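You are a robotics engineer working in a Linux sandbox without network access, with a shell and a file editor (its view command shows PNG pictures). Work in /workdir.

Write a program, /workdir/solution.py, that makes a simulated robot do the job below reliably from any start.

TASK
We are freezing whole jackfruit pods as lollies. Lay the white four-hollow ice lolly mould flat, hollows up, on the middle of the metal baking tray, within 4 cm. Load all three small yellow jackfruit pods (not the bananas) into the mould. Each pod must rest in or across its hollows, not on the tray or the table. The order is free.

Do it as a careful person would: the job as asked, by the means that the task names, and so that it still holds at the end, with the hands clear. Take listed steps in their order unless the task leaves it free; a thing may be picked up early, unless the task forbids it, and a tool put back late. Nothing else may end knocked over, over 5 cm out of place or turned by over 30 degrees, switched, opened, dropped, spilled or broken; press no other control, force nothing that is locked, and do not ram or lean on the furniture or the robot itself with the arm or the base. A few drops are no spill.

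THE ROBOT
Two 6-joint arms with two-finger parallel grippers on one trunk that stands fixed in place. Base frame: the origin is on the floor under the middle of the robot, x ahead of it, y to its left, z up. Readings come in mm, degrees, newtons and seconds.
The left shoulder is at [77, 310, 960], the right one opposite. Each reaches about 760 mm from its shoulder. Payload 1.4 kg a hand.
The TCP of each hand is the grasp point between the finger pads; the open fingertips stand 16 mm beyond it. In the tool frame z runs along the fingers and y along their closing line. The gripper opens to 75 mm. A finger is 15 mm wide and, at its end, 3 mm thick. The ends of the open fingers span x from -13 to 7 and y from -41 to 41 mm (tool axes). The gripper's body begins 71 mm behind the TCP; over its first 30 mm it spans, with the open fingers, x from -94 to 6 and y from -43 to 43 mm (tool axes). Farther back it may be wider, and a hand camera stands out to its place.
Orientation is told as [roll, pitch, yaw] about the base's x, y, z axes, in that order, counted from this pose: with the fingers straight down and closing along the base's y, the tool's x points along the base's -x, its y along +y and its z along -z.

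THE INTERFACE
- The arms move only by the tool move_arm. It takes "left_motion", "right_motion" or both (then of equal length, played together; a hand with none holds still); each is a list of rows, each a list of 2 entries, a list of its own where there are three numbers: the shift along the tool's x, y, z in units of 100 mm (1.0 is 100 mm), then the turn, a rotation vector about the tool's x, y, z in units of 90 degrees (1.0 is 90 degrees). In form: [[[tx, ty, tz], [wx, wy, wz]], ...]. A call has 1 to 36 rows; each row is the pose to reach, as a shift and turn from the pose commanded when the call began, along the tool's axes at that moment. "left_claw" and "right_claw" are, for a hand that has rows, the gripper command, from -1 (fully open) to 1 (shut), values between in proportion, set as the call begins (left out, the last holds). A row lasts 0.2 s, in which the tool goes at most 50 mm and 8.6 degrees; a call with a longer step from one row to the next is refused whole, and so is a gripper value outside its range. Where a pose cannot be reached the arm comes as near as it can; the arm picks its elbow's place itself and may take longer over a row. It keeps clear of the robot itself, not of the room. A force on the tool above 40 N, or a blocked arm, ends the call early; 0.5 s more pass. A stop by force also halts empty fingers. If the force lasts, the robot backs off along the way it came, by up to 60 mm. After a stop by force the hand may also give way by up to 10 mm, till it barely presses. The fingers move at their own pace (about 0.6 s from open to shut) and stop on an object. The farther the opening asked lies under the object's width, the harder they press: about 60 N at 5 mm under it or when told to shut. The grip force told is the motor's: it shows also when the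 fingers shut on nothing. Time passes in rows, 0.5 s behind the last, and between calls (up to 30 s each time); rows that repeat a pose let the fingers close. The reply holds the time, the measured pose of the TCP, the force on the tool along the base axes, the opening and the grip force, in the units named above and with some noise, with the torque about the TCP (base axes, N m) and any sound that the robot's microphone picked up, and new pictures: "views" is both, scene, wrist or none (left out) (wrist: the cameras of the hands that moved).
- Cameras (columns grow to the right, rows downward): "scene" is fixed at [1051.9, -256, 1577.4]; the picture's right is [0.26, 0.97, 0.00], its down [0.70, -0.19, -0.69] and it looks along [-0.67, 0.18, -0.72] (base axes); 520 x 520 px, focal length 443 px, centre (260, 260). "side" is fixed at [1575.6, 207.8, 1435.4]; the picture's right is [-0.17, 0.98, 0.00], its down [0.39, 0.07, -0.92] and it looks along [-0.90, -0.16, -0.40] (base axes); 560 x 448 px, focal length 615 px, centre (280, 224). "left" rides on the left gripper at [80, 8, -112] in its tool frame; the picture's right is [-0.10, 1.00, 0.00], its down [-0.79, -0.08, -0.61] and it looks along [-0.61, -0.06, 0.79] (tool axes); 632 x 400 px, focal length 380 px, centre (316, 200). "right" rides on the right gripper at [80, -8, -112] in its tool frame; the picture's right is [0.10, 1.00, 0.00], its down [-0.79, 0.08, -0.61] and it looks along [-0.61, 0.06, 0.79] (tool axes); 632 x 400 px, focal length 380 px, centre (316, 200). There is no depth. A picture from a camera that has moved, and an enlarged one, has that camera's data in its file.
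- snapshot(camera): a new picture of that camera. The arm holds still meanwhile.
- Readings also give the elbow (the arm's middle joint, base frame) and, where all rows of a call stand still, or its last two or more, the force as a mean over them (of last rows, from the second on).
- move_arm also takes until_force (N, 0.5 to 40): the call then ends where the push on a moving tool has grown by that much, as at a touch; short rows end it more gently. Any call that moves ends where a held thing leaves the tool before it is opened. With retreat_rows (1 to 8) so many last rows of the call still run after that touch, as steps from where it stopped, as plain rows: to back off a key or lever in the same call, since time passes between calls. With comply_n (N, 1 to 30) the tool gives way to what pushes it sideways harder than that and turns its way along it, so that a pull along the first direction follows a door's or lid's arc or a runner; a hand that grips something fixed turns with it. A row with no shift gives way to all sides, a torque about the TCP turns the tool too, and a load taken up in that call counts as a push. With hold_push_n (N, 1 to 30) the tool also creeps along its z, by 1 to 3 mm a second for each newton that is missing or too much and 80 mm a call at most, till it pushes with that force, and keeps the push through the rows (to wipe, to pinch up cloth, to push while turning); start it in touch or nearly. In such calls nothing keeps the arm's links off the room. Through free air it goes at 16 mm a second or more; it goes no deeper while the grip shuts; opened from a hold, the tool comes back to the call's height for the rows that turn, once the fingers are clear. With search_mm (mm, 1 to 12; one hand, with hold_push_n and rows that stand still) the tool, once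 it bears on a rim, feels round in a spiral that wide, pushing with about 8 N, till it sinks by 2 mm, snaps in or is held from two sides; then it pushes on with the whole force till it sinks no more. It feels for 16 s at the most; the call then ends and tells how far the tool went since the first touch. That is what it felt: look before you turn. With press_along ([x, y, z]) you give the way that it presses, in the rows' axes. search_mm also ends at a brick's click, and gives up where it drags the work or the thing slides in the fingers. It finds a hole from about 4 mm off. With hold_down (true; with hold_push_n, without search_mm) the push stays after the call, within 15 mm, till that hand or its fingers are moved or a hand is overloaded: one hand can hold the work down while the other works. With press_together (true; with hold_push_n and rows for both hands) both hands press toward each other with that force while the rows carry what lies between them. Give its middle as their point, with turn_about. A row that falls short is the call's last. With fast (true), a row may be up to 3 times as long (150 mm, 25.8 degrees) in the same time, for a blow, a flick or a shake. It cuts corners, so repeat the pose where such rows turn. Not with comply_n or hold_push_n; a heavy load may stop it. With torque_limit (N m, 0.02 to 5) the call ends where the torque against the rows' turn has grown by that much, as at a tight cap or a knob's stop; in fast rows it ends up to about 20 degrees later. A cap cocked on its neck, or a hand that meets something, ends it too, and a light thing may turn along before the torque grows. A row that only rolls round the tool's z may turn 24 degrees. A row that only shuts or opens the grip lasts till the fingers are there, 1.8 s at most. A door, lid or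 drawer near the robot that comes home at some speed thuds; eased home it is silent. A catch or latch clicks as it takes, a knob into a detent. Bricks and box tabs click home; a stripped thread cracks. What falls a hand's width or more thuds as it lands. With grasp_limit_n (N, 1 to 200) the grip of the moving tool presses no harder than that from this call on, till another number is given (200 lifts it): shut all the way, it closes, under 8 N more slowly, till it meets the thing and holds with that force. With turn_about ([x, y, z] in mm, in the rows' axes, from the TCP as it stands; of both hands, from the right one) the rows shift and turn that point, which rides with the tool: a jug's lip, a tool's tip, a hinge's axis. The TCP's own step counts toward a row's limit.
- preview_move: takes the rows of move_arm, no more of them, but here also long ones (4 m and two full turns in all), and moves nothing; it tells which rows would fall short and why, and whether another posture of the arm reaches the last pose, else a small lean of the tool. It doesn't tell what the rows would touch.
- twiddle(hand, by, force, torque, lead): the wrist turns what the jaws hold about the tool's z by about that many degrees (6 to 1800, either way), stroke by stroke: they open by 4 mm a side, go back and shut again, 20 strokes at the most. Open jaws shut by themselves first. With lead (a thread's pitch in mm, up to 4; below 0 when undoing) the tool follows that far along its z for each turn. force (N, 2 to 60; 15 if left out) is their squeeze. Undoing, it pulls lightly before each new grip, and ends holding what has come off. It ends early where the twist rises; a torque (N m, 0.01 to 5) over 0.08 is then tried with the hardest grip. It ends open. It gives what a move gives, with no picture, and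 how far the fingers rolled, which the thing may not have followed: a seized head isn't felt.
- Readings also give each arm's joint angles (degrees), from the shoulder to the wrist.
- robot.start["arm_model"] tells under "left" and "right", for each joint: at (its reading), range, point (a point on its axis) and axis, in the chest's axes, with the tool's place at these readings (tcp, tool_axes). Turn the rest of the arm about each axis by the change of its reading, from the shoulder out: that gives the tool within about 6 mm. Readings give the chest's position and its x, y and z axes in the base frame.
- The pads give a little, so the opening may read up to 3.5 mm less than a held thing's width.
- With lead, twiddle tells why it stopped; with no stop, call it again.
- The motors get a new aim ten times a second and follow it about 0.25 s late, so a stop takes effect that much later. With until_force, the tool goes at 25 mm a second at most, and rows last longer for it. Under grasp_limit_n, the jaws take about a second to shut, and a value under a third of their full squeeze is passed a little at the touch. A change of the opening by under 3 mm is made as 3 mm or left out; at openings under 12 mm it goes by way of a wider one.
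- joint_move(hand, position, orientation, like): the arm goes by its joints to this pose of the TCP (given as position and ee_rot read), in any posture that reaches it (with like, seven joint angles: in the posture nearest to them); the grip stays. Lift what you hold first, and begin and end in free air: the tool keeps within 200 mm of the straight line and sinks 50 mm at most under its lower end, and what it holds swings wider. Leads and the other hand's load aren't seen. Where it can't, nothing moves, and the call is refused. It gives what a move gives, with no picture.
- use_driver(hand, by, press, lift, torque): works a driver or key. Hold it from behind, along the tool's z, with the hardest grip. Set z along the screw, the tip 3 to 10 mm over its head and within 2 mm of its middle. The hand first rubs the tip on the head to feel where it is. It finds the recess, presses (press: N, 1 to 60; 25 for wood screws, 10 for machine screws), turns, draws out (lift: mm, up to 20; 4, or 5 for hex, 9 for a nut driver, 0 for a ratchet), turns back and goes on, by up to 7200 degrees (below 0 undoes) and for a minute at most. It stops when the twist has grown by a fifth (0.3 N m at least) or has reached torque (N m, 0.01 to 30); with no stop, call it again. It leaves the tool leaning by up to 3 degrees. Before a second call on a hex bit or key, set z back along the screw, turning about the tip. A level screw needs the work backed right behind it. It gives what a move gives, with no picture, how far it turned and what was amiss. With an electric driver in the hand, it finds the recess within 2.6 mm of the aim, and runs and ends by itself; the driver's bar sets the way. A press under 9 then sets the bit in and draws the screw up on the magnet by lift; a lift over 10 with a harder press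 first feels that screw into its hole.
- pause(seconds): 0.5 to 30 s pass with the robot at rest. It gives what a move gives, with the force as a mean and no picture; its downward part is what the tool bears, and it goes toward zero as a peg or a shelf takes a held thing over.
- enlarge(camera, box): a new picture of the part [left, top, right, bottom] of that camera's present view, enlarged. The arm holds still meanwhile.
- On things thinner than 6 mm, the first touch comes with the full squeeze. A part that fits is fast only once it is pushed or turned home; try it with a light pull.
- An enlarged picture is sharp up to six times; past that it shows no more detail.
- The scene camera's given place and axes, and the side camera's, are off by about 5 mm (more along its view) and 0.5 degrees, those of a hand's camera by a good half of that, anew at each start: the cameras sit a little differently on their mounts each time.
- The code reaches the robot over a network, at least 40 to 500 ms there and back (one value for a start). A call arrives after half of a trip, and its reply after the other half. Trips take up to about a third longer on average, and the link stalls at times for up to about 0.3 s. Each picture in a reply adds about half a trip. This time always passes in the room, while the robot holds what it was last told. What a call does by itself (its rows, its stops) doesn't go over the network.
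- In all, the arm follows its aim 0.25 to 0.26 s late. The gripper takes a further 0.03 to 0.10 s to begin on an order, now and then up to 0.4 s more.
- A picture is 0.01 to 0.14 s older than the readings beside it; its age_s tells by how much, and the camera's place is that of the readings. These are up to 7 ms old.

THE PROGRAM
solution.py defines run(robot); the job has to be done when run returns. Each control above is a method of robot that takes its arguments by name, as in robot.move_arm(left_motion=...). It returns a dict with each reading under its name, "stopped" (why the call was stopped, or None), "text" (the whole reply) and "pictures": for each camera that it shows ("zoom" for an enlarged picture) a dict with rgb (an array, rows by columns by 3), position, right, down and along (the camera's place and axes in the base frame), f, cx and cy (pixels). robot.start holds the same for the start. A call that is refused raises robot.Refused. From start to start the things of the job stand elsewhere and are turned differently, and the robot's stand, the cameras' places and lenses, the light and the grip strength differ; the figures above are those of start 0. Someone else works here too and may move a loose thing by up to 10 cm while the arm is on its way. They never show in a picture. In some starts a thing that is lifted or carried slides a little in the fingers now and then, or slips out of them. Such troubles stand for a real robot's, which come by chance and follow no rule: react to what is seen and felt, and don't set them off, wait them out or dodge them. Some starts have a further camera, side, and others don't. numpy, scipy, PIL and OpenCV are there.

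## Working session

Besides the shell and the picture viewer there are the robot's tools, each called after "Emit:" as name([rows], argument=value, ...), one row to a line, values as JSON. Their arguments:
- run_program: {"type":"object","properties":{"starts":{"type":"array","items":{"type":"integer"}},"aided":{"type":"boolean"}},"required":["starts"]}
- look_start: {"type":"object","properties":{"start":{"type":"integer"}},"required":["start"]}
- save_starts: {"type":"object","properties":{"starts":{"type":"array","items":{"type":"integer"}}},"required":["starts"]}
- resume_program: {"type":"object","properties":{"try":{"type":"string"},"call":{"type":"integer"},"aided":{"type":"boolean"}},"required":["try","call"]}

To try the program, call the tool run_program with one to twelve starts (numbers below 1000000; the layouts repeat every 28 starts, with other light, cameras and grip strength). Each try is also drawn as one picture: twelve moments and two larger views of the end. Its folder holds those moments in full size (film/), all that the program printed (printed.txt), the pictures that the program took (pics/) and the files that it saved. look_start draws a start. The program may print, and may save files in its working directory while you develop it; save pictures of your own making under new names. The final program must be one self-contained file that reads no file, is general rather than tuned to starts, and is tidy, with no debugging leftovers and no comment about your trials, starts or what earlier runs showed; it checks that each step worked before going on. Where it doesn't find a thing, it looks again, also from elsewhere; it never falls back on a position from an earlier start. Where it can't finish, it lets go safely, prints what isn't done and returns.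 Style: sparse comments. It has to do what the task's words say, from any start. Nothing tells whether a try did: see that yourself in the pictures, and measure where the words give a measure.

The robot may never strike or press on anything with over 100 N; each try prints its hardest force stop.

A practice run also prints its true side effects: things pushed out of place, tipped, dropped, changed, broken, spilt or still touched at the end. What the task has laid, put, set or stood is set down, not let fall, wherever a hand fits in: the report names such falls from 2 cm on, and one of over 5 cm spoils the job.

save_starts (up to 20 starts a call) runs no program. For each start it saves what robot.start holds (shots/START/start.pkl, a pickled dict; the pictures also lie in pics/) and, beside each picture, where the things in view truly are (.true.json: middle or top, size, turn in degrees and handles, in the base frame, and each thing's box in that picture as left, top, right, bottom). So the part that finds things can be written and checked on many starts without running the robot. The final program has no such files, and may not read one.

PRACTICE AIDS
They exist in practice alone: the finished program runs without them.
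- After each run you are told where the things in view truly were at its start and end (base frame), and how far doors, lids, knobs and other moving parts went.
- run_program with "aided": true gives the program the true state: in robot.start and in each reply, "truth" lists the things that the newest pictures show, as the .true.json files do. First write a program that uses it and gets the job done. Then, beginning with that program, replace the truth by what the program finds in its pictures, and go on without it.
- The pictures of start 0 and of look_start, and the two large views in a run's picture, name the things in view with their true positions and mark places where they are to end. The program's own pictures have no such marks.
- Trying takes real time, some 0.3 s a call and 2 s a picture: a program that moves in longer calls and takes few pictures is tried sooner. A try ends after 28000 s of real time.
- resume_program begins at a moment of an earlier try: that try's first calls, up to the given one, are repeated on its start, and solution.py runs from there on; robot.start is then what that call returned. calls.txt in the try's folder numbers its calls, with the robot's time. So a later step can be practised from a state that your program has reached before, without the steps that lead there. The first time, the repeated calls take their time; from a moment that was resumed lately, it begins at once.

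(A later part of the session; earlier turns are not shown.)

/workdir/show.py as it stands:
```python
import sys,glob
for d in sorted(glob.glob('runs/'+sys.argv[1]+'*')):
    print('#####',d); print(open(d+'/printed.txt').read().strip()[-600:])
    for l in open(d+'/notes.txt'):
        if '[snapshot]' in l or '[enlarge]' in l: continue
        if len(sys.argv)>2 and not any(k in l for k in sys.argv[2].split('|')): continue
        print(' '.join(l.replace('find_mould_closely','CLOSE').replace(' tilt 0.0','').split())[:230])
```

```bash
cd /workdir && cat src/e_plan.py
```

```text
# ---------------------------------------------------------------- planning

MOULD_BOX = Pose(np.array([-MOULD_TABS / 2, 0.0, 0.0])), MOULD_HALF + [MOULD_TABS / 2, 0]


def footprint(mould):
    return (mould @ MOULD_BOX[0])(grid(MOULD_BOX[1], 9))


def beyond(pose, half, points, radius=0.0):
    """How far the points lie outside a box with rounded corners, seen from above; below 0 they are inside."""
    d = abs(pose.inverse()(points)[..., :2]) - half + radius
    return np.linalg.norm(np.maximum(d, 0), axis=-1) + np.minimum(d.max(-1), 0) - radius


@dataclass
class Table:
    """What lies where: the tray at its rim, the mould at its top, pods at their middles."""
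    tray: Pose
    mould: Pose
    loose: list
    loaded: list  # in the mould's frame

    def shifted(self, by):
        loose = [pod.shifted(by) for pod in self.loose]
        return Table(self.tray.shifted(by), self.mould.shifted(by), loose, self.loaded)

    def without(self, pod):
        return replace(self, loose=[other for other in self.loose if other is not pod])

    def ground(self, points, margin=0.0):
        tray = np.interp(beyond(self.tray, TRAY_FLOOR_HALF, points) + margin, (0, 11), (TRAY_FLOOR, TRAY_RIM))
        return TABLE_Z + tray * (beyond(self.tray, TRAY_HALF, points, 20) < margin)

    def height(self, points, margin, with_mould=True):
        """The highest thing within margin of each point."""
        z, pods = self.ground(points, margin), list(self.loose)
        if with_mould:
            z = np.maximum(z, self.mould.p[2] * (beyond(self.mould @ MOULD_BOX[0], MOULD_BOX[1], points) < margin))
            pods += [(self.mould @ pod).shifted(15 * UP) for pod in self.loaded
                     if abs(pod.p[1] - HOLLOW_Y).min() > 15 or abs(wrap(pod.yaw, 180)) > 45]
        for pod in pods:
            z = np.maximum(z, (pod.p[2] + POD_HALF[2]) * (beyond(pod, POD_HALF[:2], points, POD_HALF[1]) < margin))
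        return z

    def room(self, tool, opening, with_mould=True, margin=3.0):
        """Whether the fingers and the camera stay off everything."""
        finger = np.array([(x, y + opening / 2, z) for z, front, thick in ((16, -7, 3), (4, -17, 5), (-10, -29, 8))
                           for x in (front, 6.5) for y in (0, thick)])
        points = np.r_[tool(np.r_[finger, finger * [1, -1, 1]]), tool(CAMERA) + grid((20, 20), 3) - 22 * UP]
        return (points[:, 2] > self.height(points, margin, with_mould)).all()

    def level_under_mould(self):
        """The height of what the mould lies on, unless that is uneven."""
        ground = self.ground(footprint(self.mould), -4)
        return ground[0] if np.ptp(ground) == 0 else None

    def off_middle(self):
        return np.linalg.norm((self.mould(MOULD_MIDDLES) - self.tray.p)[:, :2], axis=1).max()

    def mould_laid(self):
        return self.off_middle() < CENTRED and self.level_under_mould() is not None

    def gap(self):
        """The narrowest gap between the mould and a loose pod."""
        ends = np.array([-1, 1])[:, None] * [POD_HALF[0] - POD_HALF[1], 0, 0]
        gaps = [beyond(self.mould @ MOULD_BOX[0], MOULD_BOX[1], pod(ends)).min() for pod in self.loose]
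        return min(gaps, default=np.inf) - POD_HALF[1]

    def misfit(self):
        """What speaks against the mould's place: it is off the middle, or leaves no room to take a pod."""
        if self.level_under_mould() != TABLE_Z + TRAY_FLOOR:
            return np.inf
        off = np.linalg.norm((self.mould(MOULD_MIDDLES.mean(0)) - self.tray.p)[:2])
        return (3 * off if self.off_middle() < CENTRED - 3 else 80 + 0.2 * off) + 5 * max(0, 22 - self.gap())

    def empty_hollows(self):
        return [y for y in HOLLOW_Y if all(abs(pod.p[1] - y) > 42 for pod in self.loaded)]


@dataclass
class Plan:
    cost: float
    hand: Hand
    thing: Pose
    grasp: Pose
    opening: float
    release: Pose
    hollow: bool = False  # the release is over a hollow of the mould


def cheapest(plans):
    return min(filter(None, plans), key=lambda plan: plan.cost, default=None)


def lean_cost(lean):
    """Leaning gives reach, but the hand's camera sees less and less."""
    return lean + 3 * max(0, lean - 36)


def tips_at(point, yaw, lean):
    """The tool's pose with the fingertips over this point and their lowest corner at its height."""
    R = tool_axes(yaw, lean)
    return Pose(point - R @ TIP + UP * FINGER[2, 0] * np.sin(np.radians(lean)), R)


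def mould_goals(table):
    """Free places for the mould on the tray's floor with their costs, the best first."""
    heading = table.mould.yaw - wrap(table.mould.yaw - table.tray.yaw, 180)
    offsets = (-42, -33, -24, -18, -12, -8, -4, 0, 4, 8, 12, 18, 24, 33, 42)
    goals = []
    for dx, dy, twist in product(offsets, offsets, (0, -6, 6)):
        goal = Pose.flat(*table.tray([dx, dy, 0])[:2], TABLE_Z + TRAY_FLOOR + MOULD_HEIGHT, heading + twist)
        goal = goal @ Pose(-MOULD_MIDDLES.mean(0))
        laid = replace(table, mould=goal)
        if table.ground(footprint(goal), 7).max() == TABLE_Z + TRAY_FLOOR and laid.gap() > 4:
            goals.append((laid.misfit() + 2 * abs(twist), goal))
    return sorted(goals, key=lambda goal: goal[0])


def plan_mould(table, hand):
    """Pinch a wall of the mould and lay it on the tray's middle, or as near to that as the hand reaches."""
    blocked = [y for y in HOLLOW_Y if y not in table.empty_hollows()]
    misfit = table.misfit()
    goals = [(cost, goal) for cost, goal in mould_goals(table) if cost < misfit - 15]
    plan = None
    for lean, wall, yaw in product(LEANS, WALL_Y, (0, 180)):
        grip = tips_at(np.array([-15.0, wall, -16.0]), yaw, lean)
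        grasp, effort = table.mould @ grip, lean_cost(max(lean, 12)) + wall ** 2 / 450 + 0.1 * abs(lean - 12)
        if any(abs(wall - y) < 40 for y in blocked) or not (hand.reaches(grasp) and table.room(grasp, 48, False)):
            continue
        for cost, goal in goals:
            if plan and cost + effort >= plan.cost:
                break
            if hand.reaches(goal @ grip) and table.room(goal @ grip, 30, False):
                plan = Plan(cost + effort, hand, table.mould, grasp, 48, goal @ grip)
    return plan


def pod_grasps(table, hand, pod):
    """Ways to take a pod by its sides or by its ends; one where the fingers may graze something costs more."""
    for twist, flip, lean in product((0, -18, 18, 90, -72, 72), (0, 180), LEANS):
        grasp = tips_at(pod.p + UP * (POD_TIPS - POD_HALF[2]), pod.yaw + twist + flip, lean)
        by_ends = abs(twist) > 45
        openings = (FULL_OPENING, 68) if by_ends else (62, 55, 48)
        for (cramp, margin), opening in product(((0, 3), (35, 0), (90, -4), (160, -8)), openings):
            if hand.reaches(grasp) and table.room(grasp, opening, margin=margin):
                cost = 0.5 * lean_cost(lean) + abs(wrap(twist, 90)) + 50 * by_ends + 2 * (openings[0] - opening)
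                yield cost + cramp, by_ends, lean, grasp, opening
                break


def hollow_cost(table, pod, y):
    """A middle hollow leaves an end wall free to pinch, and no pod should be carried over a loaded one."""
    def on_the_way(places):
        return sum((place - y) * (table.mould.inverse()(pod.p)[1] - y) > 0 for place in places)

    to_come = on_the_way(table.mould.inverse()(other.p)[1] for other in table.loose)
    passed = on_the_way(other.p[1] for other in table.loaded) + max(0, to_come - on_the_way(table.empty_hollows()))
    return 10 * (abs(y) > HOLLOW_PITCH) + 30 * passed


def pod_releases(table, hand, pod, spot):
    """Ways to put a pod on the spot, or else into or across an empty hollow."""
    if spot:
        goals = [(0, spot.shifted(UP * (POD_TIPS - POD_HALF[2])))]
    else:
        goals = []
        for y in table.empty_hollows():
            cost = hollow_cost(table, pod, y)
            goals += [(cost + abs(skew), table.mould @ Pose.flat(-10 if skew else -5, y, -3.5, skew))
                      for skew in (0, -12, 12)]
            goals.append((cost + 60, table.mould @ Pose.flat(-10, y, 3, 90)))
    for (cost, goal), twist, lean in product(goals, (0, 90, 180, 270), LEANS):
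        release, by_ends = tips_at(goal.p, goal.yaw + twist, lean), twist % 180 == 90
        if hand.reaches(release) and table.room(release, 72 if by_ends else 48, with_mould=bool(spot)):
            yield cost + lean_cost(lean), by_ends, lean, release


def plan_pod(table, hand, pod, spot=None):
    rest = table.without(pod)
    grasps = list(pod_grasps(rest, hand, pod))
    releases = list(pod_releases(rest, hand, pod, spot)) if grasps else []
    distance = 0.25 * np.linalg.norm(pod.p - table.mould.p)
    plans = [Plan(distance + a[0] + b[0] + 0.4 * abs(a[2] - b[2]), hand, pod, a[3], a[4], b[3], not spot)
             for a, b in product(grasps, releases) if a[1] == b[1] and abs(a[2] - b[2]) <= 18]
    for plan in sorted(plans, key=lambda plan: plan.cost):
        halfway = from_rotvec(rotvec(plan.release.R @ plan.grasp.R.T) / 2) @ plan.grasp.R
        if hand.reaches(Pose((plan.grasp.p + plan.release.p) / 2, halfway), 0):
            return plan
    return None


def plan_handover(table, hand, other, pod):
    """Put a pod where the other hand can load it from. Between the pod and the tray there is surely table."""
    rest, plans = table.without(pod), []
    for share, twist in product(np.arange(0, 1, 0.15), (0, -30, 30)):
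        x, y, _ = pod.p + share * (table.tray.p - pod.p)
        spot = Pose.flat(x, y, 0, np.degrees(np.arctan2(y - other.reach.base[1], x - other.reach.base[0])) + twist)
        under = rest.height(spot(grid(POD_HALF, 5)), 12)
        if np.ptp(under) == 0 and under[0] <= TABLE_Z + TRAY_FLOOR:
            spot.p[2] = under[0] + POD_HALF[2]
            second = plan_pod(replace(rest, loose=rest.loose + [spot]), other, spot)
            first = second and plan_pod(table, hand, pod, spot)
            plans.append(first and replace(first, cost=first.cost + 2 * second.cost))
    return cheapest(plans)


def viewpoint(hand, point, yaw, least_lean):
    """A pose within reach from which the hand's camera has the point in clear view."""
    radial = np.degrees(np.arctan2(*(point - hand.reach.base)[1::-1]))
    for heading, distance in ((yaw, 220), (radial, 220), (radial, 320)):
        for lean in range(least_lean, 43, 6):
            R = tool_axes(heading, lean)
            place = point - R @ (CAMERA + distance * np.array([-0.485, 0, 0.875]))
            tool = Pose(np.r_[place[:2], max(place[2], CLEAR_Z)], R)
            if hand.reaches(tool, 8):
                return tool
    raise Setback(f"the {hand.name} hand cannot get a look")
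```

```bash
cd /workdir && cat src/f_job.py
```

```text
# ---------------------------------------------------------------- the job

def sort_pods(view, pods, tray, mould):
    """Split the pods of a view into the loose ones and those in the mould."""
    loose, loaded = [], []
    for pod in pods:
        in_mould = mould.inverse() @ at_height(view, pod, mould.p[2] - 6)
        if abs(in_mould.p[0]) < 38 and abs(in_mould.p[1]) < 110:
            loaded.append(in_mould)
        else:
            on_tray = beyond(tray, TRAY_HALF, pod.p) < 0
            loose.append(at_height(view, pod, TABLE_Z + TRAY_FLOOR * on_tray + POD_HALF[2]))
    return loose, loaded


class Job:
    def __init__(self, robot):
        self.robot = robot
        self.hands = [Hand(robot, name) for name in HANDS]
        pictures = robot.start["pictures"]
        self.fixed = {name: View.of(pictures[name]) for name in sorted(pictures) if name not in HANDS}
        self.tried = []

    # ---- looking

    def enlarged(self, camera, points):
        view = self.fixed[camera]
        size = np.array(view.rgb.shape[1::-1])
        pixels = view.project(points)
        low = np.clip(pixels.min(0), 0, size - 60)
        box = np.r_[low, np.clip(pixels.max(0), low + 60, size)].astype(int).tolist()
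        return View.of(self.robot.enlarge(camera=camera, box=box)["pictures"]["zoom"])

    def views(self):
        """The fixed cameras' views and then, while more are asked for, the hands' from high over the table."""
        for camera in self.fixed:
            yield camera, View.of(self.robot.snapshot(camera=camera)["pictures"][camera])
        for hand in self.hands:
            for y, lean in product((360, 120), (3, 16, 30)):
                hand.go(Pose(np.array([370.0, y * hand.side, 1020.0]), tool_axes(0, lean)))
                yield hand.name, hand.look()
            hand.park()

    def spot_tray(self, camera, view):
        fit = find_tray(view.greys_only(), WORK_MIDDLE, WORK_HALF, range(-90, 90, 3), 3.0)
        close = self.enlarged(camera, fit.pose(grid(TRAY_HALF + 80, 2))) if camera in self.fixed else view
        fit = find_tray(close, fit.pose.p, 80, fit.pose.yaw + np.arange(-8, 9, 2), 2.0)
        return fit.pose if fit.agree > 0.45 and fit.seen > 0.45 else None

    def spot_mould(self, camera, view, tray):
        """The mould, if it shows, and the closest view of it."""
        fit = find_mould(view, TABLE_Z + MOULD_HEIGHT, WORK_MIDDLE, WORK_HALF, range(0, 360, 5), 3.0)
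        z = TABLE_Z + MOULD_HEIGHT + TRAY_FLOOR * bool(tray and beyond(tray, TRAY_HALF, fit.pose.p) < 0)
        if camera in self.fixed:
            close = self.enlarged(camera, fit.pose(grid(MOULD_HALF + 75, 2)))
            fit = find_mould(close, z, fit.pose.p, 70, fit.pose.yaw + np.r_[-6:7:3, 174:187:3], 2.0)
            found = fit.agree > 0.45 and fit.seen > 0.35
        else:
            close, fit = view, find_mould_closely(view, at_height(view, fit.pose, z), view.camera.p)
            found = fit.agree > 0.7 and fit.seen > 0.6
        return at_height(close, fit.pose, z) if found else None, close

    def survey(self):
        """Find the things with the hands out of the way, from as many sides as it takes."""
        for hand in self.hands:
            hand.park()
        tray, mould, paired, loose, loaded, unsorted = None, None, False, [], [], []
        for camera, view in self.views():
            own_tray = None if paired else self.spot_tray(camera, view)
            own_mould, close = self.spot_mould(camera, view, own_tray or tray)
            if own_tray and own_mould:
                tray, mould, paired = own_tray, own_mould, True
            tray, mould = tray or own_tray, mould or own_mould
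            unsorted.append((view, close, own_mould))
            while tray and mould and unsorted:
                view, close, own_mould = unsorted.pop(0)
                pods = find_pods(view, TABLE_Z + POD_HALF[2], WORK_MIDDLE, WORK_HALF)
                loose = loose or sort_pods(view, pods, tray, own_mould or mould)[0]
                if own_mould:
                    pods = find_pods(close, own_mould.p[2] - 6, own_mould.p, 160)
                    loaded = max(loaded, sort_pods(close, pods, tray, own_mould)[1], key=len)
            if paired and (loose or len(loaded) >= PODS):
                break
        for hand in self.hands:
            hand.park()
        if not (tray and mould):
            raise Setback("the tray or the mould is not to be seen")
        return Table(tray, mould, loose, loaded)

    def see_mould(self, hand, expected, within, view=None):
        fit = find_mould_closely(view or hand.look(), expected, hand.pose.p)
        if fit.agree < 0.55 or fit.seen < 0.2:
            raise Setback("the mould is not in the hand's view")
        corners = grid(MOULD_HALF / 2, 2)
        if np.linalg.norm(fit.pose(corners) - expected(corners), axis=1).max() > within:
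            raise Setback("the mould is not where it was")
        return fit.pose

    def see_lying_mould(self, hand, table, within, view=None):
        """The mould as the hand sees it. Where it lies level, that also shows the hand's own errors."""
        seen = self.see_mould(hand, table.mould, within, view)
        relative, level = hand.pose.inverse() @ seen, table.level_under_mould()
        if level is not None:
            hand.learn(seen, level + MOULD_HEIGHT, table.mould.yaw)
        return hand.pose @ relative

    def sight_mould(self, hand, table, yaw):
        """The table, brought into line with what this hand sees of the mould and its load."""
        hand.go(viewpoint(hand, table.mould.p, yaw, 12))
        picture = self.robot.snapshot(camera=hand.name)["pictures"][hand.name]
        hand.find_fingers(picture)
        mould = self.see_lying_mould(hand, table, 55, hand.view(picture))
        table = replace(table.shifted((mould.p - table.mould.p) * [1, 1, 0]), mould=mould)
        view = hand.view(picture)
        _, loaded = sort_pods(view, find_pods(view, mould.p[2] - 6, mould.p, 160, False), table.tray, mould)
        return replace(table, loaded=max(loaded, table.loaded, key=len))

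    def see_pods(self, hand, expected, within):
        """The pod that is expected, and its neighbours."""
        pods = find_pods(hand.look(), expected.p[2], expected.p, 120, False)
        pods.sort(key=lambda pod: np.linalg.norm(pod.p - expected.p))
        if not pods or np.linalg.norm(pods[0].p - expected.p) > within:
            raise Setback("the pod is not where it was")
        return pods

    def see_tray_under(self, table, mould):
        """The tray, measured by a fixed camera against the mould that is held over it."""
        for camera in self.fixed:
            view = self.enlarged(camera, table.tray(grid(TRAY_HALF + 110, 2))).greys_only()
            tray = find_tray(view, table.tray.p, 120, table.tray.yaw + np.arange(-20, 21, 2), 2.0)
            held = find_mould(view, mould.p[2], mould.p, 46, mould.yaw + np.arange(-6, 7, 3), 2.0)
            if min(tray.agree, held.agree) > 0.45 and min(tray.seen, held.seen) > 0.35:
                return tray.pose.shifted(mould.p - held.pose.p)
        return table.tray

    # ---- handling

    def set_down(self, hand, place):
        """Lower what is held till it bears on its support, and let go."""
        hand.go(place.shifted(-UP), 3, 3.5, pace=12)
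        hand.open(hand.held + 14)
        hand.rise(CLEAR_Z)

    def take_mould(self, table, plan):
        """Pinch the mould and lift it; return the table, the mould's goal and the hand's pose in the mould's frame."""
        hand = plan.hand
        table = self.sight_mould(hand, table, plan.grasp.yaw)
        plan = plan_mould(table, hand)
        if not plan:
            raise Setback("the mould is out of reach")
        grip = table.mould.inverse() @ plan.grasp
        hand.hover(plan.grasp.shifted(32 * UP), plan.opening)
        mould = self.see_lying_mould(hand, table, 15)
        hand.hover((mould @ grip).shifted(32 * UP))
        hand.must_go(mould @ grip, 2, 2.5, pace=12)
        mould = self.see_mould(hand, mould, 10)
        hand.grip(MOULD_GRIP, 3, 28)
        goal, grip = plan.release @ grip.inverse(), mould.inverse() @ hand.pose
        hand.must_go(hand.pose.shifted(max(CARRIED_MOULD - mould.p[2], 20) * UP), 8, pace=15)
        return table, goal, self.see_mould(hand, hand.pose @ grip.inverse(), 30).inverse() @ hand.pose

    def carry_mould(self, hand, goal, grip):
        """Carry the mould level to over the goal, and see how it sits in the fingers then."""
        mould = hand.pose @ grip.inverse()
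        level = Pose.flat(*mould.p[:2], CARRIED_MOULD, mould.yaw) @ grip
        hand.steer(Pose(hand.command.p, level.R @ hand.pose.R.T @ hand.command.R))
        hand.carry(goal @ grip, lambda place: level.p[2])
        return self.see_mould(hand, hand.pose @ grip.inverse(), 40).inverse() @ hand.pose

    def lay_mould(self, table, plan):
        hand = plan.hand
        table, goal, grip = self.take_mould(table, plan)
        grip = self.carry_mould(hand, goal, grip)
        mould = hand.pose @ grip.inverse()
        table = replace(table, tray=self.see_tray_under(table, mould), mould=mould)
        goal = next((goal for _, goal in mould_goals(table) if hand.reaches(goal @ grip, 10)), None)
        if goal is None:
            raise Setback("no place on the tray is within reach")
        self.set_down(hand, goal @ self.carry_mould(hand, goal, grip))

    def take_pod(self, table, plan):
        """Grip the pod; return the table without it, the plan and how far the pod hangs under the TCP."""
        hand, pod = plan.hand, plan.thing
        hand.go(viewpoint(hand, pod.p, plan.grasp.yaw, 0))
        seen, *others = self.see_pods(hand, pod, 60)
        near = [other for other in others if np.linalg.norm(other.p - seen.p) < 70]
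        far = [other for other in table.loose if np.linalg.norm(other.p - pod.p) > 70]
        table = replace(table, loose=[seen] + near + far)
        other_hand = self.hands[1 - self.hands.index(hand)]
        plan = plan_pod(table, hand, seen) if plan.hollow else plan_handover(table, hand, other_hand, seen)
        if not plan:
            raise Setback("the pod is out of reach")
        hand.hover(plan.grasp.shifted(34 * UP), plan.opening)
        pod = self.see_pods(hand, seen, 15)[0]
        grasp = plan.grasp.shifted(pod.p - seen.p)
        hand.hover(grasp.shifted(34 * UP))
        hand.go(grasp, 2, 2.5, pace=12)
        if hand.pose.p[2] > grasp.p[2] + 13:
            raise Setback("the fingers do not get down beside the pod")
        self.see_pods(hand, pod, 18)
        hand.grip(POD_GRIP, 18, plan.opening - 3)
        return table.without(seen), plan, hand.pose.p[2] - pod.p[2] + POD_HALF[2]

    def drop_in(self, hand, table, release):
        """Let the pod go inside the hollow. Fingers that bear on its walls are eased off before they rise."""
        for extra in (0, 6):
            hand.hover(release.shifted(22 * UP))
            mould = self.see_lying_mould(hand, table, 20)
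            release, table = mould @ table.mould.inverse() @ release, replace(table, mould=mould)
            hand.hover(release.shifted(22 * UP))
            hand.go(release.shifted(extra * UP), 2, 2, pace=10)
            self.see_mould(hand, mould, 15)
            width = hand.held
            hand.open(width + 9)
            if hand.opening < width + 7:
                hand.open(width - 8)
                if hand.opening > width - 5:
                    hand.held = hand.opening
                    continue
            hand.rise(CLEAR_Z)
            return
        raise Setback("the pod does not leave the fingers")

    def move_pod(self, table, plan):
        hand = plan.hand
        if plan.hollow:
            pod = table.loose.index(plan.thing)
            table = self.sight_mould(hand, table, plan.release.yaw)
            plan = replace(plan, thing=table.loose[pod])
        table, plan, hang = self.take_pod(table, plan)
        hand.carry(plan.release, lambda place: table.height(place, POD_HALF[0] + STAGE) + CLEARANCE + hang)
        if plan.hollow:
            self.drop_in(hand, table, plan.release)
        else:
            self.set_down(hand, plan.release)

    def let_go(self, hand):
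        """After a setback: put back whatever is held where it was taken from."""
        for _ in range(3):
            try:
                if hand.held:
                    hand.carry(hand.taken_at, lambda place: hand.taken_at.p[2] + 40)
                    self.set_down(hand, hand.taken_at)
                hand.park()
                return
            except (Setback, self.robot.Refused) as trouble:
                print(f"While letting go: {trouble}")
        hand.open(FULL_OPENING)

    # ---- deciding

    def choose(self, plans):
        """The cheapest plan, counting against it how often that hand has tried that place before."""
        return cheapest(replace(plan, cost=plan.cost + 40 * sum(
            old.hand is plan.hand and np.linalg.norm(old.thing.p - plan.thing.p) < 25 for old in self.tried))
            for plan in plans if plan)

    def next_step(self, table):
        """The mould comes first, unless it has been tried in vain again and again."""
        mould_plan = None
        if not table.mould_laid() or table.gap() < 14:
            mould_plan = self.choose(plan_mould(table, hand) for hand in self.hands)
        if mould_plan and sum(np.linalg.norm(old.thing.p - table.mould.p) < 25 for old in self.tried[-4:]) < 4:
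            return mould_plan
        pods = table.loose if len(table.loaded) < PODS else []
        return (self.choose(plan_pod(table, hand, pod) for hand, pod in product(self.hands, pods))
                or self.choose(plan_handover(table, *hands, pod)
                               for hands, pod in product((self.hands, self.hands[::-1]), pods))
                or mould_plan)

    def work(self):
        """Survey and take one step at a time; return what is left undone."""
        undone = ["the tray and the mould were not found"]
        for steps_left in range(MOST_STEPS, -1, -1):
            try:
                table = self.survey()
                undone = ["the mould does not lie on the middle of the tray"] * (not table.mould_laid())
                undone += [f"only {len(table.loaded)} of {PODS} pods are in the mould"] * (len(table.loaded) < PODS)
                plan = undone and steps_left and self.next_step(table)
                if not plan:
                    break
                self.tried.append(plan)
                if plan.thing is table.mould:
                    self.lay_mould(table, plan)
                else:
                    self.move_pod(table, plan)
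            except (Setback, self.robot.Refused) as trouble:
                print(f"Starting afresh: {trouble}")
                for hand in self.hands:
                    self.let_go(hand)
        return undone


def run(robot):
    undone = Job(robot).work()
    print("Not done: " + "; ".join(undone) if undone else "Done: the mould is on the tray with all three pods in it.")
```

```bash
cd /workdir && python3 show.py 009_start11 | head -150
```

```text
##### runs/009_start11
st what it held
Starting afresh: the right hand lost what it held
Starting afresh: the right hand's grip missed
While letting go: the right arm stopped: stopped in row 3 (right hand): the held thing left the tool; the commanded pose is now the measured one
Starting afresh: the right hand lost what it held
Starting afresh: the right hand lost what it held
Starting afresh: the right hand lost what it held
Starting afresh: the right hand lost what it held
Starting afresh: the right hand lost what it held
Starting afresh: the right hand lost what it held
Not done: only 2 of 3 pods are in the mould
0 [start]
2 go left [270. 450. 980.] yaw -0.0 miss [-1.1 1.5 15.1] open 75.0 lag -4.1
4 go right [ 270. -450. 980.] yaw -0.0 miss [-2. -0.6 10.9] open 75.0 lag 0.1
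6 find_tray [545.7 29.9 818. ] yaw 0.1 agree 0.57 seen 0.91 2.0s
8 find_tray [545.7 27.2 818. ] yaw -0.1 agree 0.61 seen 1.00 0.5s
9 find_mould [585.1 365.9 826. ] yaw -0.2 agree 0.69 seen 0.95 0.8s
11 find_mould [584.7 365.8 826. ] yaw -0.4 agree 0.69 seen 0.95 0.1s
12 find_pods [433.9 284. 810.5] yaw 83.1; [ 459.5 -194.3 810.5] yaw 161.6; [ 478.9 -280.1 810.5] yaw 178.9 0.1s
13 find_pods 0.0s
14 survey ===== off 340.9 loose 3 loaded [] rel [ 21. 338.8]
15 next_step MOULD left cost 30 grasp [564.3 426.7 827.3] yaw -0.4 tilt 21.0 o48 release [549.5 88. 831.3] yaw -0.1 tilt 21.0 False
17 go left [534.4 366.1 894.3] yaw -0.4 tilt 18.0 miss [ 0.6 0.5 15.2] open 75.0 lag -4.2
19 CLOSE [576.4 351.4 832.9] yaw -0.7 tilt 3.7 agree 0.88 seen 0.92 0.3s
20 learn left [ 3.6 0.1 -0.4 0.3]
21 find_pods 0.0s
23 go left [550.1 350.6 859.3] yaw -0.4 tilt 24.1 miss [0.1 1.5 5.6] open 48.1 lag 5.7
25 CLOSE [621.4 328.7 827.2] yaw 1.2 tilt 0.4 agree 0.86 seen 0.73 0.7s
26 lay_mould RAISED Setback('the mould is not where it was')
28 go left [550.2 352.1 885. ] yaw -0.5 tilt 23.2 miss [-2.3 -0. 2.8] open 48.1 lag 8.4
30 go left [270. 450. 980.] yaw -0.0 miss [2.6 0.1 7.3] open 75.0 lag 1.1
32 find_tray [545.6 34.3 818. ] yaw 0.3 agree 0.57 seen 0.88 1.8s
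34 find_tray [545.6 27.1 818. ] yaw -0.1 agree 0.62 seen 1.00 0.5s
35 find_mould [662.9 332.5 826. ] yaw 5.2 agree 0.77 seen 0.92 0.8s
37 find_mould [663. 332.5 826. ] yaw 5.1 agree 0.74 seen 0.92 0.1s
38 find_pods [433.9 284. 810.5] yaw 83.0; [ 459.4 -194.3 810.5] yaw 161.8; [ 479.2 -280.1 810.5] yaw 178.1 0.1s
39 find_pods 0.0s
40 survey ===== off 327.2 loose 3 loaded [] rel [ 99.5 303.8]
41 next_step MOULD left cost 32 grasp [640.1 330.5 827.1] yaw 5.1 tilt 30.0 o48 release [547.1 27.1 831.1] yaw -0.1 tilt 30.0 False
43 go left [606.1 327.5 888.7] yaw 5.1 tilt 24.0 miss [-1.3 2.4 8.4] open 75.0 lag -2.5
45 CLOSE [652.8 314.7 826.5] yaw 4.8 tilt 0.3 agree 0.85 seen 0.93 0.3s
46 learn left [ 3.8 -0. -0.4 0.5]
47 find_pods 0.0s
49 go left [630.4 312.9 859.2] yaw 4.9 tilt 27.1 miss [-2.3 2.7 10.8] open 48.1 lag -4.8
51 CLOSE [652.8 314.3 826.2] yaw 4.9 tilt 0.2 agree 0.85 seen 0.93 0.0s
52 learn left [ 3.9 -0.1 -0.4 0.6]
53 go left [630.5 312.5 859.2] yaw 4.9 tilt 27.1 miss [-2.4 3.1 10.6] open 48.1 lag -4.8
56 go left [630.5 312.5 827.2] yaw 4.9 tilt 27.1 miss [0.2 0.1 0.4] open 48.1 lag -7.6
58 CLOSE [652.5 314. 825.2] yaw 5.0 tilt 0.1 agree 0.80 seen 0.72 0.3s
60 grip left 18.4
64 go left [630.9 312.5 859.5] yaw 5.1 tilt 27.3 miss [ 0.4 -0.3 -1.4] open 18.4 lag 17.0
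66 CLOSE [652.9 314.4 856.9] yaw 5.0 agree 0.79 seen 0.72 0.3s
68 go left [631.3 312.2 859.3] yaw 5.1 tilt 27.2 miss [ 0. 0. -1.1] open 18.4 lag 17.0
70 go left [621. 278.5 859.3] yaw 4.5 tilt 27.2 miss [-5.6 1. 2.6] open 18.4 lag 14.9
72 go left [610.6 244.8 859.3] yaw 3.9 tilt 27.2 miss [-5.7 1.1 0.3] open 18.4 lag 15.1
74 go left [600.2 211.1 859.3] yaw 3.4 tilt 27.2 miss [-4.7 0.2 1.3] open 17.9 lag 14.4
76 go left [589.8 177.5 859.3] yaw 2.8 tilt 27.2 miss [-5.4 1.4 0.9] open 17.9 lag 14.0
78 go left [579.4 143.8 859.3] yaw 2.3 tilt 27.2 miss [-5.1 -0. 0.2] open 17.9 lag 14.4
80 go left [569.1 110.1 859.3] yaw 1.7 tilt 27.2 miss [-6.4 0. 1.5] open 17.9 lag 13.3
82 go left [558.7 76.4 859.3] yaw 1.1 tilt 27.2 miss [-1.9 -0.7 13.3] open 17.9 lag 0.1
85 go left [548.3 42.8 859.3] yaw 0.6 tilt 27.2 miss [ 0.4 -0.8 -0.3] open 17.9 lag 4.7
87 go left [537.9 9.1 859.3] yaw 0.0 tilt 27.2 miss [-2.7 1.9 4.4] open 17.9 lag 0.4
89 CLOSE [556.5 9.7 860.9] yaw -0.3 tilt 1.3 agree 0.80 seen 0.73 0.2s
91 find_tray [545.4 33.7 818. ] yaw 0.1 agree 0.56 seen 0.59 0.7s
92 find_mould [575.2 50.3 860.9] yaw -0.4 agree 0.68 seen 0.69 0.1s
96 go left [532.2 11.5 860.4] yaw -0.1 tilt 26.1 miss [ 1.2 -1. 3.9] open 17.9 lag 16.2
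98 go left [529.8 -5.7 860.4] yaw 0.3 tilt 27.5 miss [-4. 2.5 10.5] open 17.9 lag 6.0
100 CLOSE [547.5 -3.4 868.2] yaw 0.0 tilt 1.1 agree 0.80 seen 0.73 0.3s
102 go left [529.3 -6.7 831.3] yaw 0.2 tilt 27.5 miss [-1.3 0.9 3.4] open 17.9 lag -3.4
104 open left 32.4 32.0
106 go left [528.5 -5.6 885. ] yaw 0.1 tilt 27.4 miss [-0.2 1. 12.3] open 32.0 lag 4.7
107 lay_mould ok
109 go left [270. 450. 980.] yaw -0.0 miss [-0.5 -2. 4. ] open 75.0 lag 2.0
111 find_tray [545.8 23. 818. ] yaw -0.3 agree 0.57 seen 1.00 1.8s
113 find_tray [545.6 27.5 818. ] yaw -0.1 agree 0.64 seen 1.00 0.5s
114 find_mould [568.6 31. 826. ] yaw -0.6 agree 0.72 seen 1.00 0.7s
116 find_mould [569.5 35.5 830. ] yaw -0.2 agree 0.73 seen 1.00 0.1s
117 find_pods [433.9 284.1 810.5] yaw 83.0; [ 459.5 -194.4 810.5] yaw 161.7; [ 479. -280.1 810.5] yaw 178.1 0.1s
118 find_pods 0.0s
119 survey ===== off 26.4 loose 3 loaded [] rel [6. 8.1]
120 next_step POD left cost 105 grasp [433.7 282.5 823.6] yaw 83.0 tilt 6.0 o62 release [558.1 66. 843.8] yaw -0.2 tilt 24.0 True
122 go left [512.4 35.8 892.7] yaw -0.2 tilt 24.0 miss [ 1.5 2.1 10.4] open 75.0 lag -4.6
124 CLOSE [551. -4.4 831.2] yaw -0.1 tilt 0.7 agree 0.86 seen 0.92 0.6s
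125 learn left [ 4.2 -0.4 -0.1 0.3]
126 find_pods 0.0s
128 go left [412.1 218.3 891. ] yaw 83.0 miss [ 1.8 -0.9 3.5] open 75.0 lag 2.6
130 find_pods [416.2 257.5 810.5] yaw 80.0 0.0s
132 go left [416. 255.8 857.6] yaw 80.0 tilt 6.0 miss [ 1.9 -2.5 11.5] open 62.1 lag -5.9
134 find_pods [416.3 259.7 810.5] yaw 79.7 0.0s
135 go left [416. 258. 857.6] yaw 80.0 tilt 6.0 miss [ 1.9 -4.8 11.5] open 62.1 lag -5.9
138 go left [416. 258. 823.6] yaw 80.0 tilt 6.0 miss [0.4 0.7 0.4] open 62.1 lag -4.3
140 find_pods [416.2 259.6 810.5] yaw 80.5 0.0s
142 grip left 32.0
145 go left [414.5 259.7 834. ] yaw 80.0 tilt 6.0 miss [1.3 0.6 1.1] open 32.0 lag 6.2
147 go left [431.3 231.1 852. ] yaw 70.1 tilt 8.1 miss [-0.1 0.8 7.2] open 32.0 lag -1.1
149 go left [446.8 201.9 852. ] yaw 60.1 tilt 10.4 miss [-2. 1.8 0.1] open 32.0 lag -1.3
151 go left [462.2 172.7 864.2] yaw 50.0 tilt 12.8 miss [-0.5 1.1 1. ] open 32.0 lag -2.3
153 go left [477.7 143.5 864.2] yaw 39.9 tilt 15.3 miss [-1.7 1. 0.7] open 32.0 lag -3.1
155 go left [493.2 114.3 864.2] yaw 29.8 tilt 17.6 miss [-0.2 1.1 -0.1] open 32.0 lag -3.1
157 go left [508.6 85.1 864.2] yaw 19.8 tilt 19.9 miss [-0.8 0.4 0.1] open 32.0 lag -3.3
159 go left [524.1 55.8 864.2] yaw 9.8 tilt 22.0 miss [0.4 0.3 0.6] open 32.0 lag -4.1
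161 go left [539.6 26.6 864.2] yaw -0.2 tilt 24.0 miss [1.7 1.3 0.3] open 32.0 lag -4.6
162 go left [539.6 26.6 865.9] yaw -0.2 tilt 24.0 miss [ 1.7 1.3 -1.4] open 32.0 lag -4.6
164 CLOSE [550.8 -4.2 830.1] yaw -0.4 tilt 0.2 agree 0.80 seen 0.77 0.3s
165 learn left [ 4.2 -0.6 -0.1 0.3]
166 go left [539.5 26.3 865.7] yaw -0.3 tilt 24.1 miss [ 1.7 1.7 -1.2] open 32.0 lag -4.6
169 go left [539.5 26.3 843.7] yaw -0.3 tilt 24.1 miss [-0.1 1.1 -0.9] open 32.0 lag -4.4
171 CLOSE [550.6 -4.6 829.5] yaw -0.3 agree 0.80 seen 0.70 0.0s
173 open left 41.0 37.5
175 open left 24.0 22.5
177 go left [538.9 26.2 885. ] yaw -0.3 tilt 24.1 miss [ 1.3 -0. 10.2] open 22.5 lag -4.4
178 move_pod ok
180 go left [270. 450. 980.] yaw -0.0 miss [-0. -0.8 3.8] open 74.8 lag 2.3
182 find_tray [545.6 27.3 818. ] yaw -0.0 agree 0.58 seen 0.93 1.8s
184 find_tray [545.6 27.7 818. ] yaw -0.0 agree 0.64 seen 1.00 0.5s
185 find_mould [568.8 31.4 826. ] yaw -0.5 agree 0.71 seen 1.00 0.8s
187 find_mould [569.1 35.7 830. ] yaw -0.3 agree 0.72 seen 1.00 0.1s
188 find_pods [ 459.5 -194.3 810.5] yaw 161.6; [ 479. -280.1 810.5] yaw 178.2; [564.1 48.6 810.5] yaw 166.9 0.1s
189 find_pods [568.6 65.5 824. ] yaw 164.6 0.0s
190 survey ===== off 26.8 loose 2 loaded [[-1.0, 30.0, -15.0]] rel [5.5 8.2]
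191 next_step POD right cost 116 grasp [ 454.8 -192.8 824.2] yaw -18.4 tilt 18.0 o62 release [554.6 5.4 843.3] yaw -0.3 tilt 36.0 True
193 go right [500.2 36.2 885. ] yaw -0.3 tilt 36.0 miss [-0.6 -1.1 15.6] open 75.0 lag -4.6
195 CLOSE [554. 1.1 829.1] yaw -0.6 tilt 3.3 agree 0.84 seen 0.93 0.7s
196 learn right [-2.3 -1.6 0.8 -0.9]
197 find_pods [547.2 37.3 824.3] yaw 179.7 0.0s
199 go right [ 419. -216.2 891. ] yaw -18.4 miss [ 0.5 -0.4 8.8] open 75.0 lag 2.1
201 find_pods [ 433.7 -241.7 810.5] yaw 170.3; [ 443.4 -330.8 810.5] yaw -179.8 0.0s
203 go right [ 429.7 -241. 858.1] yaw -9.7 tilt 15.0 miss [0.4 2.2 8.3] open 62.1 lag 2.7
205 find_pods [ 433.3 -241.8 810.5] yaw 170.5; [ 452.1 -330.8 810.5] yaw -171.0 0.0s
206 go right [ 429.2 -241.1 858.1] yaw -9.7 tilt 15.0 miss [0.9 2.3 8.3] open 62.1 lag 2.7
209 go right [ 429.2 -241.1 824.1] yaw -9.7 tilt 15.0 miss [ 0.6 -0.8 0.9] open 62.1 lag -4.7
211 find_pods [ 432.1 -240.5 810.5] yaw 172.1; [ 446.5 -330.6 810.5] yaw 170.3 0.0s
213 grip right 32.0
215 go right [ 429.6 -242.1 858.5] yaw -9.7 tilt 15.0 miss [-2.9 -0.1 5.1] open 18.4 lag 5.7
217 go RAISED Setback('the right hand lost what it held')
218 move_pod RAISED Setback('the right hand lost what it held')
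220 go right [ 440.9 -212.4 885. ] yaw -8.4 tilt 16.7 miss [-2.2 -0.5 -1.1] open 0.0 lag 7.0
222 go right [ 270. -450. 980.] yaw -0.0 miss [1. 1.7 6.3] open 75.0 lag 0.8
224 find_tray [545.7 27.9 818. ] yaw -0.1 agree 0.55 seen 0.93 1.9s
226 find_tray [545.7 27.4 818. ] yaw -0.1 agree 0.64 seen 1.00 0.6s
227 find_mould [568.6 31.3 826. ] yaw -0.6 agree 0.71 seen 1.00 0.9s
229 find_mould [569.2 35.7 830. ] yaw -0.3 agree 0.72 seen 1.00 0.1s
230 find_pods [ 458.8 -196.1 810.5] yaw 157.3; [ 479.1 -280.1 810.5] yaw 178.5; [563.8 48.9 810.5] yaw 165.7 0.1s
231 find_pods [568.4 65.8 824. ] yaw 165.0 0.0s
232 survey ===== off 26.9 loose 2 loaded [[-1.0, 30.0, -15.0]] rel [5.5 8.5]
233 next_step POD left cost 129 grasp [ 448.9 -191.9 823.2] yaw -22.7 tilt 42.0 o62 release [556. 5.4 843.6] yaw -0.3 tilt 30.0 True
235 go left [512. 36.1 892.7] yaw -0.3 tilt 24.0 miss [-0. 0.4 10. ] open 74.8 lag -4.2
237 CLOSE [550.5 -3.1 829.5] yaw -0.2 tilt 0.1 agree 0.86 seen 0.91 0.7s
238 learn left [ 4.1 -0.6 -0.1 0.5]Traceback (most recent call last):
  File "/workdir/show.py", line 7, in <module>
    print(' '.join(l.replace('find_mould_closely','CLOSE').replace(' tilt 0.0','').split())[:230])
    ~~~~~^^^^^^^^^^^^^^^^^^^^^^^^^^^^^^^^^^^^^^^^^^^^^^^^^^^^^^^^^^^^^^^^^^^^^^^^^^^^^^^^^^^^^^^^^
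BrokenPipeError: [Errno 32] Broken pipe
```

```bash
cd /workdir && ls runs/009_start11 runs/009_start11/film; ls runs/009_start11/pics | wc -l; cat t18.py; cat t24.py; cat mont.py
```

```text
runs/009_start11:
calls.txt
film
film.png
log.pkl
notes.txt
pics
printed.txt
solution.py

runs/009_start11/film:
00_0s.png
01_31s.png
02_73s.png
03_108s.png
04_155s.png
05_222s.png
06_282s.png
07_383s.png
08_414s.png
09_464s.png
10_516s.png
11_571s.png
304
import pickle,sys,numpy as np
log=pickle.load(open(sys.argv[1]+'/log.pkl','rb'))
h=sys.argv[2]
for i in range(int(sys.argv[3]),int(sys.argv[4])):
    n,k,o=log[i]
    if n=='note': print(i,'   ',' '.join(o.split())[:150]); continue
    if n in('snapshot','enlarge'): print(i,n); continue
    rows=k.get(h+'_motion')
    print(i,n,rows and len(rows),k.get(h+'_claw',''),'t',o['time'],o[h+'_position'],o[h+'_ee_rot'],'F',o[h+'_force'],'op',o[h+'_opening'],o[h+'_finger_force'],o['stopped'], [l for l in o['text'].split('\n') if 'sound' in l.lower() or 'heard' in l.lower()])
import pickle,numpy as np,cv2,sys
from per import *
from PIL import Image
log=pickle.load(open('runs/008_start6/log.pkl','rb'))
class R: start=log[0][2]
h=Hand(R,'left'); tiles=[]
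def P(f): return f'{f.pose.p.round(1)} yaw {f.pose.yaw:.1f} tilt {f.pose.tilt:.1f} agree {f.agree:.2f} seen {f.seen:.2f}'
def last_move(i):
    while log[i][0]!='move_arm': i-=1
    return log[i][2]
def test(i,guess,err):
    h.errors=np.array(err,float); h.note(last_move(i)); pic=log[i][2]['pictures']['left']
    if i==18: h.find_fingers(pic)
    v=h.view(pic); f=find_mould_closely(v,guess,h.pose.p); print(i,P(f))
    im=v.rgb.copy()
    for u in v.project(f.pose(MOULD_EDGES.points)): cv2.circle(im,tuple(np.rint(u).astype(int)),1,(255,0,0),-1)
    tiles.append(im)
test(18,Pose.flat(673.4,189.9,826,-.2),[0,0,0,0])
test(24,Pose.flat(661,202,826,1.4),[-1.1,-.1,4.3,6])
test(59,Pose.flat(719.7,217.4,826,-4),[-2.8,.2,6.3,2.7])
test(100,Pose.flat(719.7,217.4,860,-4),[-3.1,.1,6.2,1.5])
test(148,Pose.flat(710.7,213.8,860,-8),[-3.1,.1,6.2,1.5])
test(397,Pose.flat(696.4,212.9,826,-11.6),[-3.1,.1,6.2,1.5])
Image.fromarray(np.vstack([np.hstack(tiles[:3]),np.hstack(tiles[3:])])).save('m.png')
import sys
from PIL import Image, ImageDraw
def mont(files,out,cols=3,w=None):
    ims=[Image.open(f).convert('RGB') for f in files]
    if w: ims=[i.resize((w,int(i.height*w/i.width)),Image.LANCZOS) for i in ims]
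    W=max(i.width for i in ims);H=max(i.height for i in ims)
    M=Image.new('RGB',(W*cols,H*((len(ims)+cols-1)//cols)))
    for k,(i,f) in enumerate(zip(ims,files)):
        ImageDraw.Draw(i).text((4,4),f.split('/')[-1],fill='red')
        M.paste(i,((k%cols)*W,(k//cols)*H))
    M.save(out)
if __name__=='__main__':
    mont(sys.argv[4:],sys.argv[1],int(sys.argv[2]),int(sys.argv[3]) or None)
```

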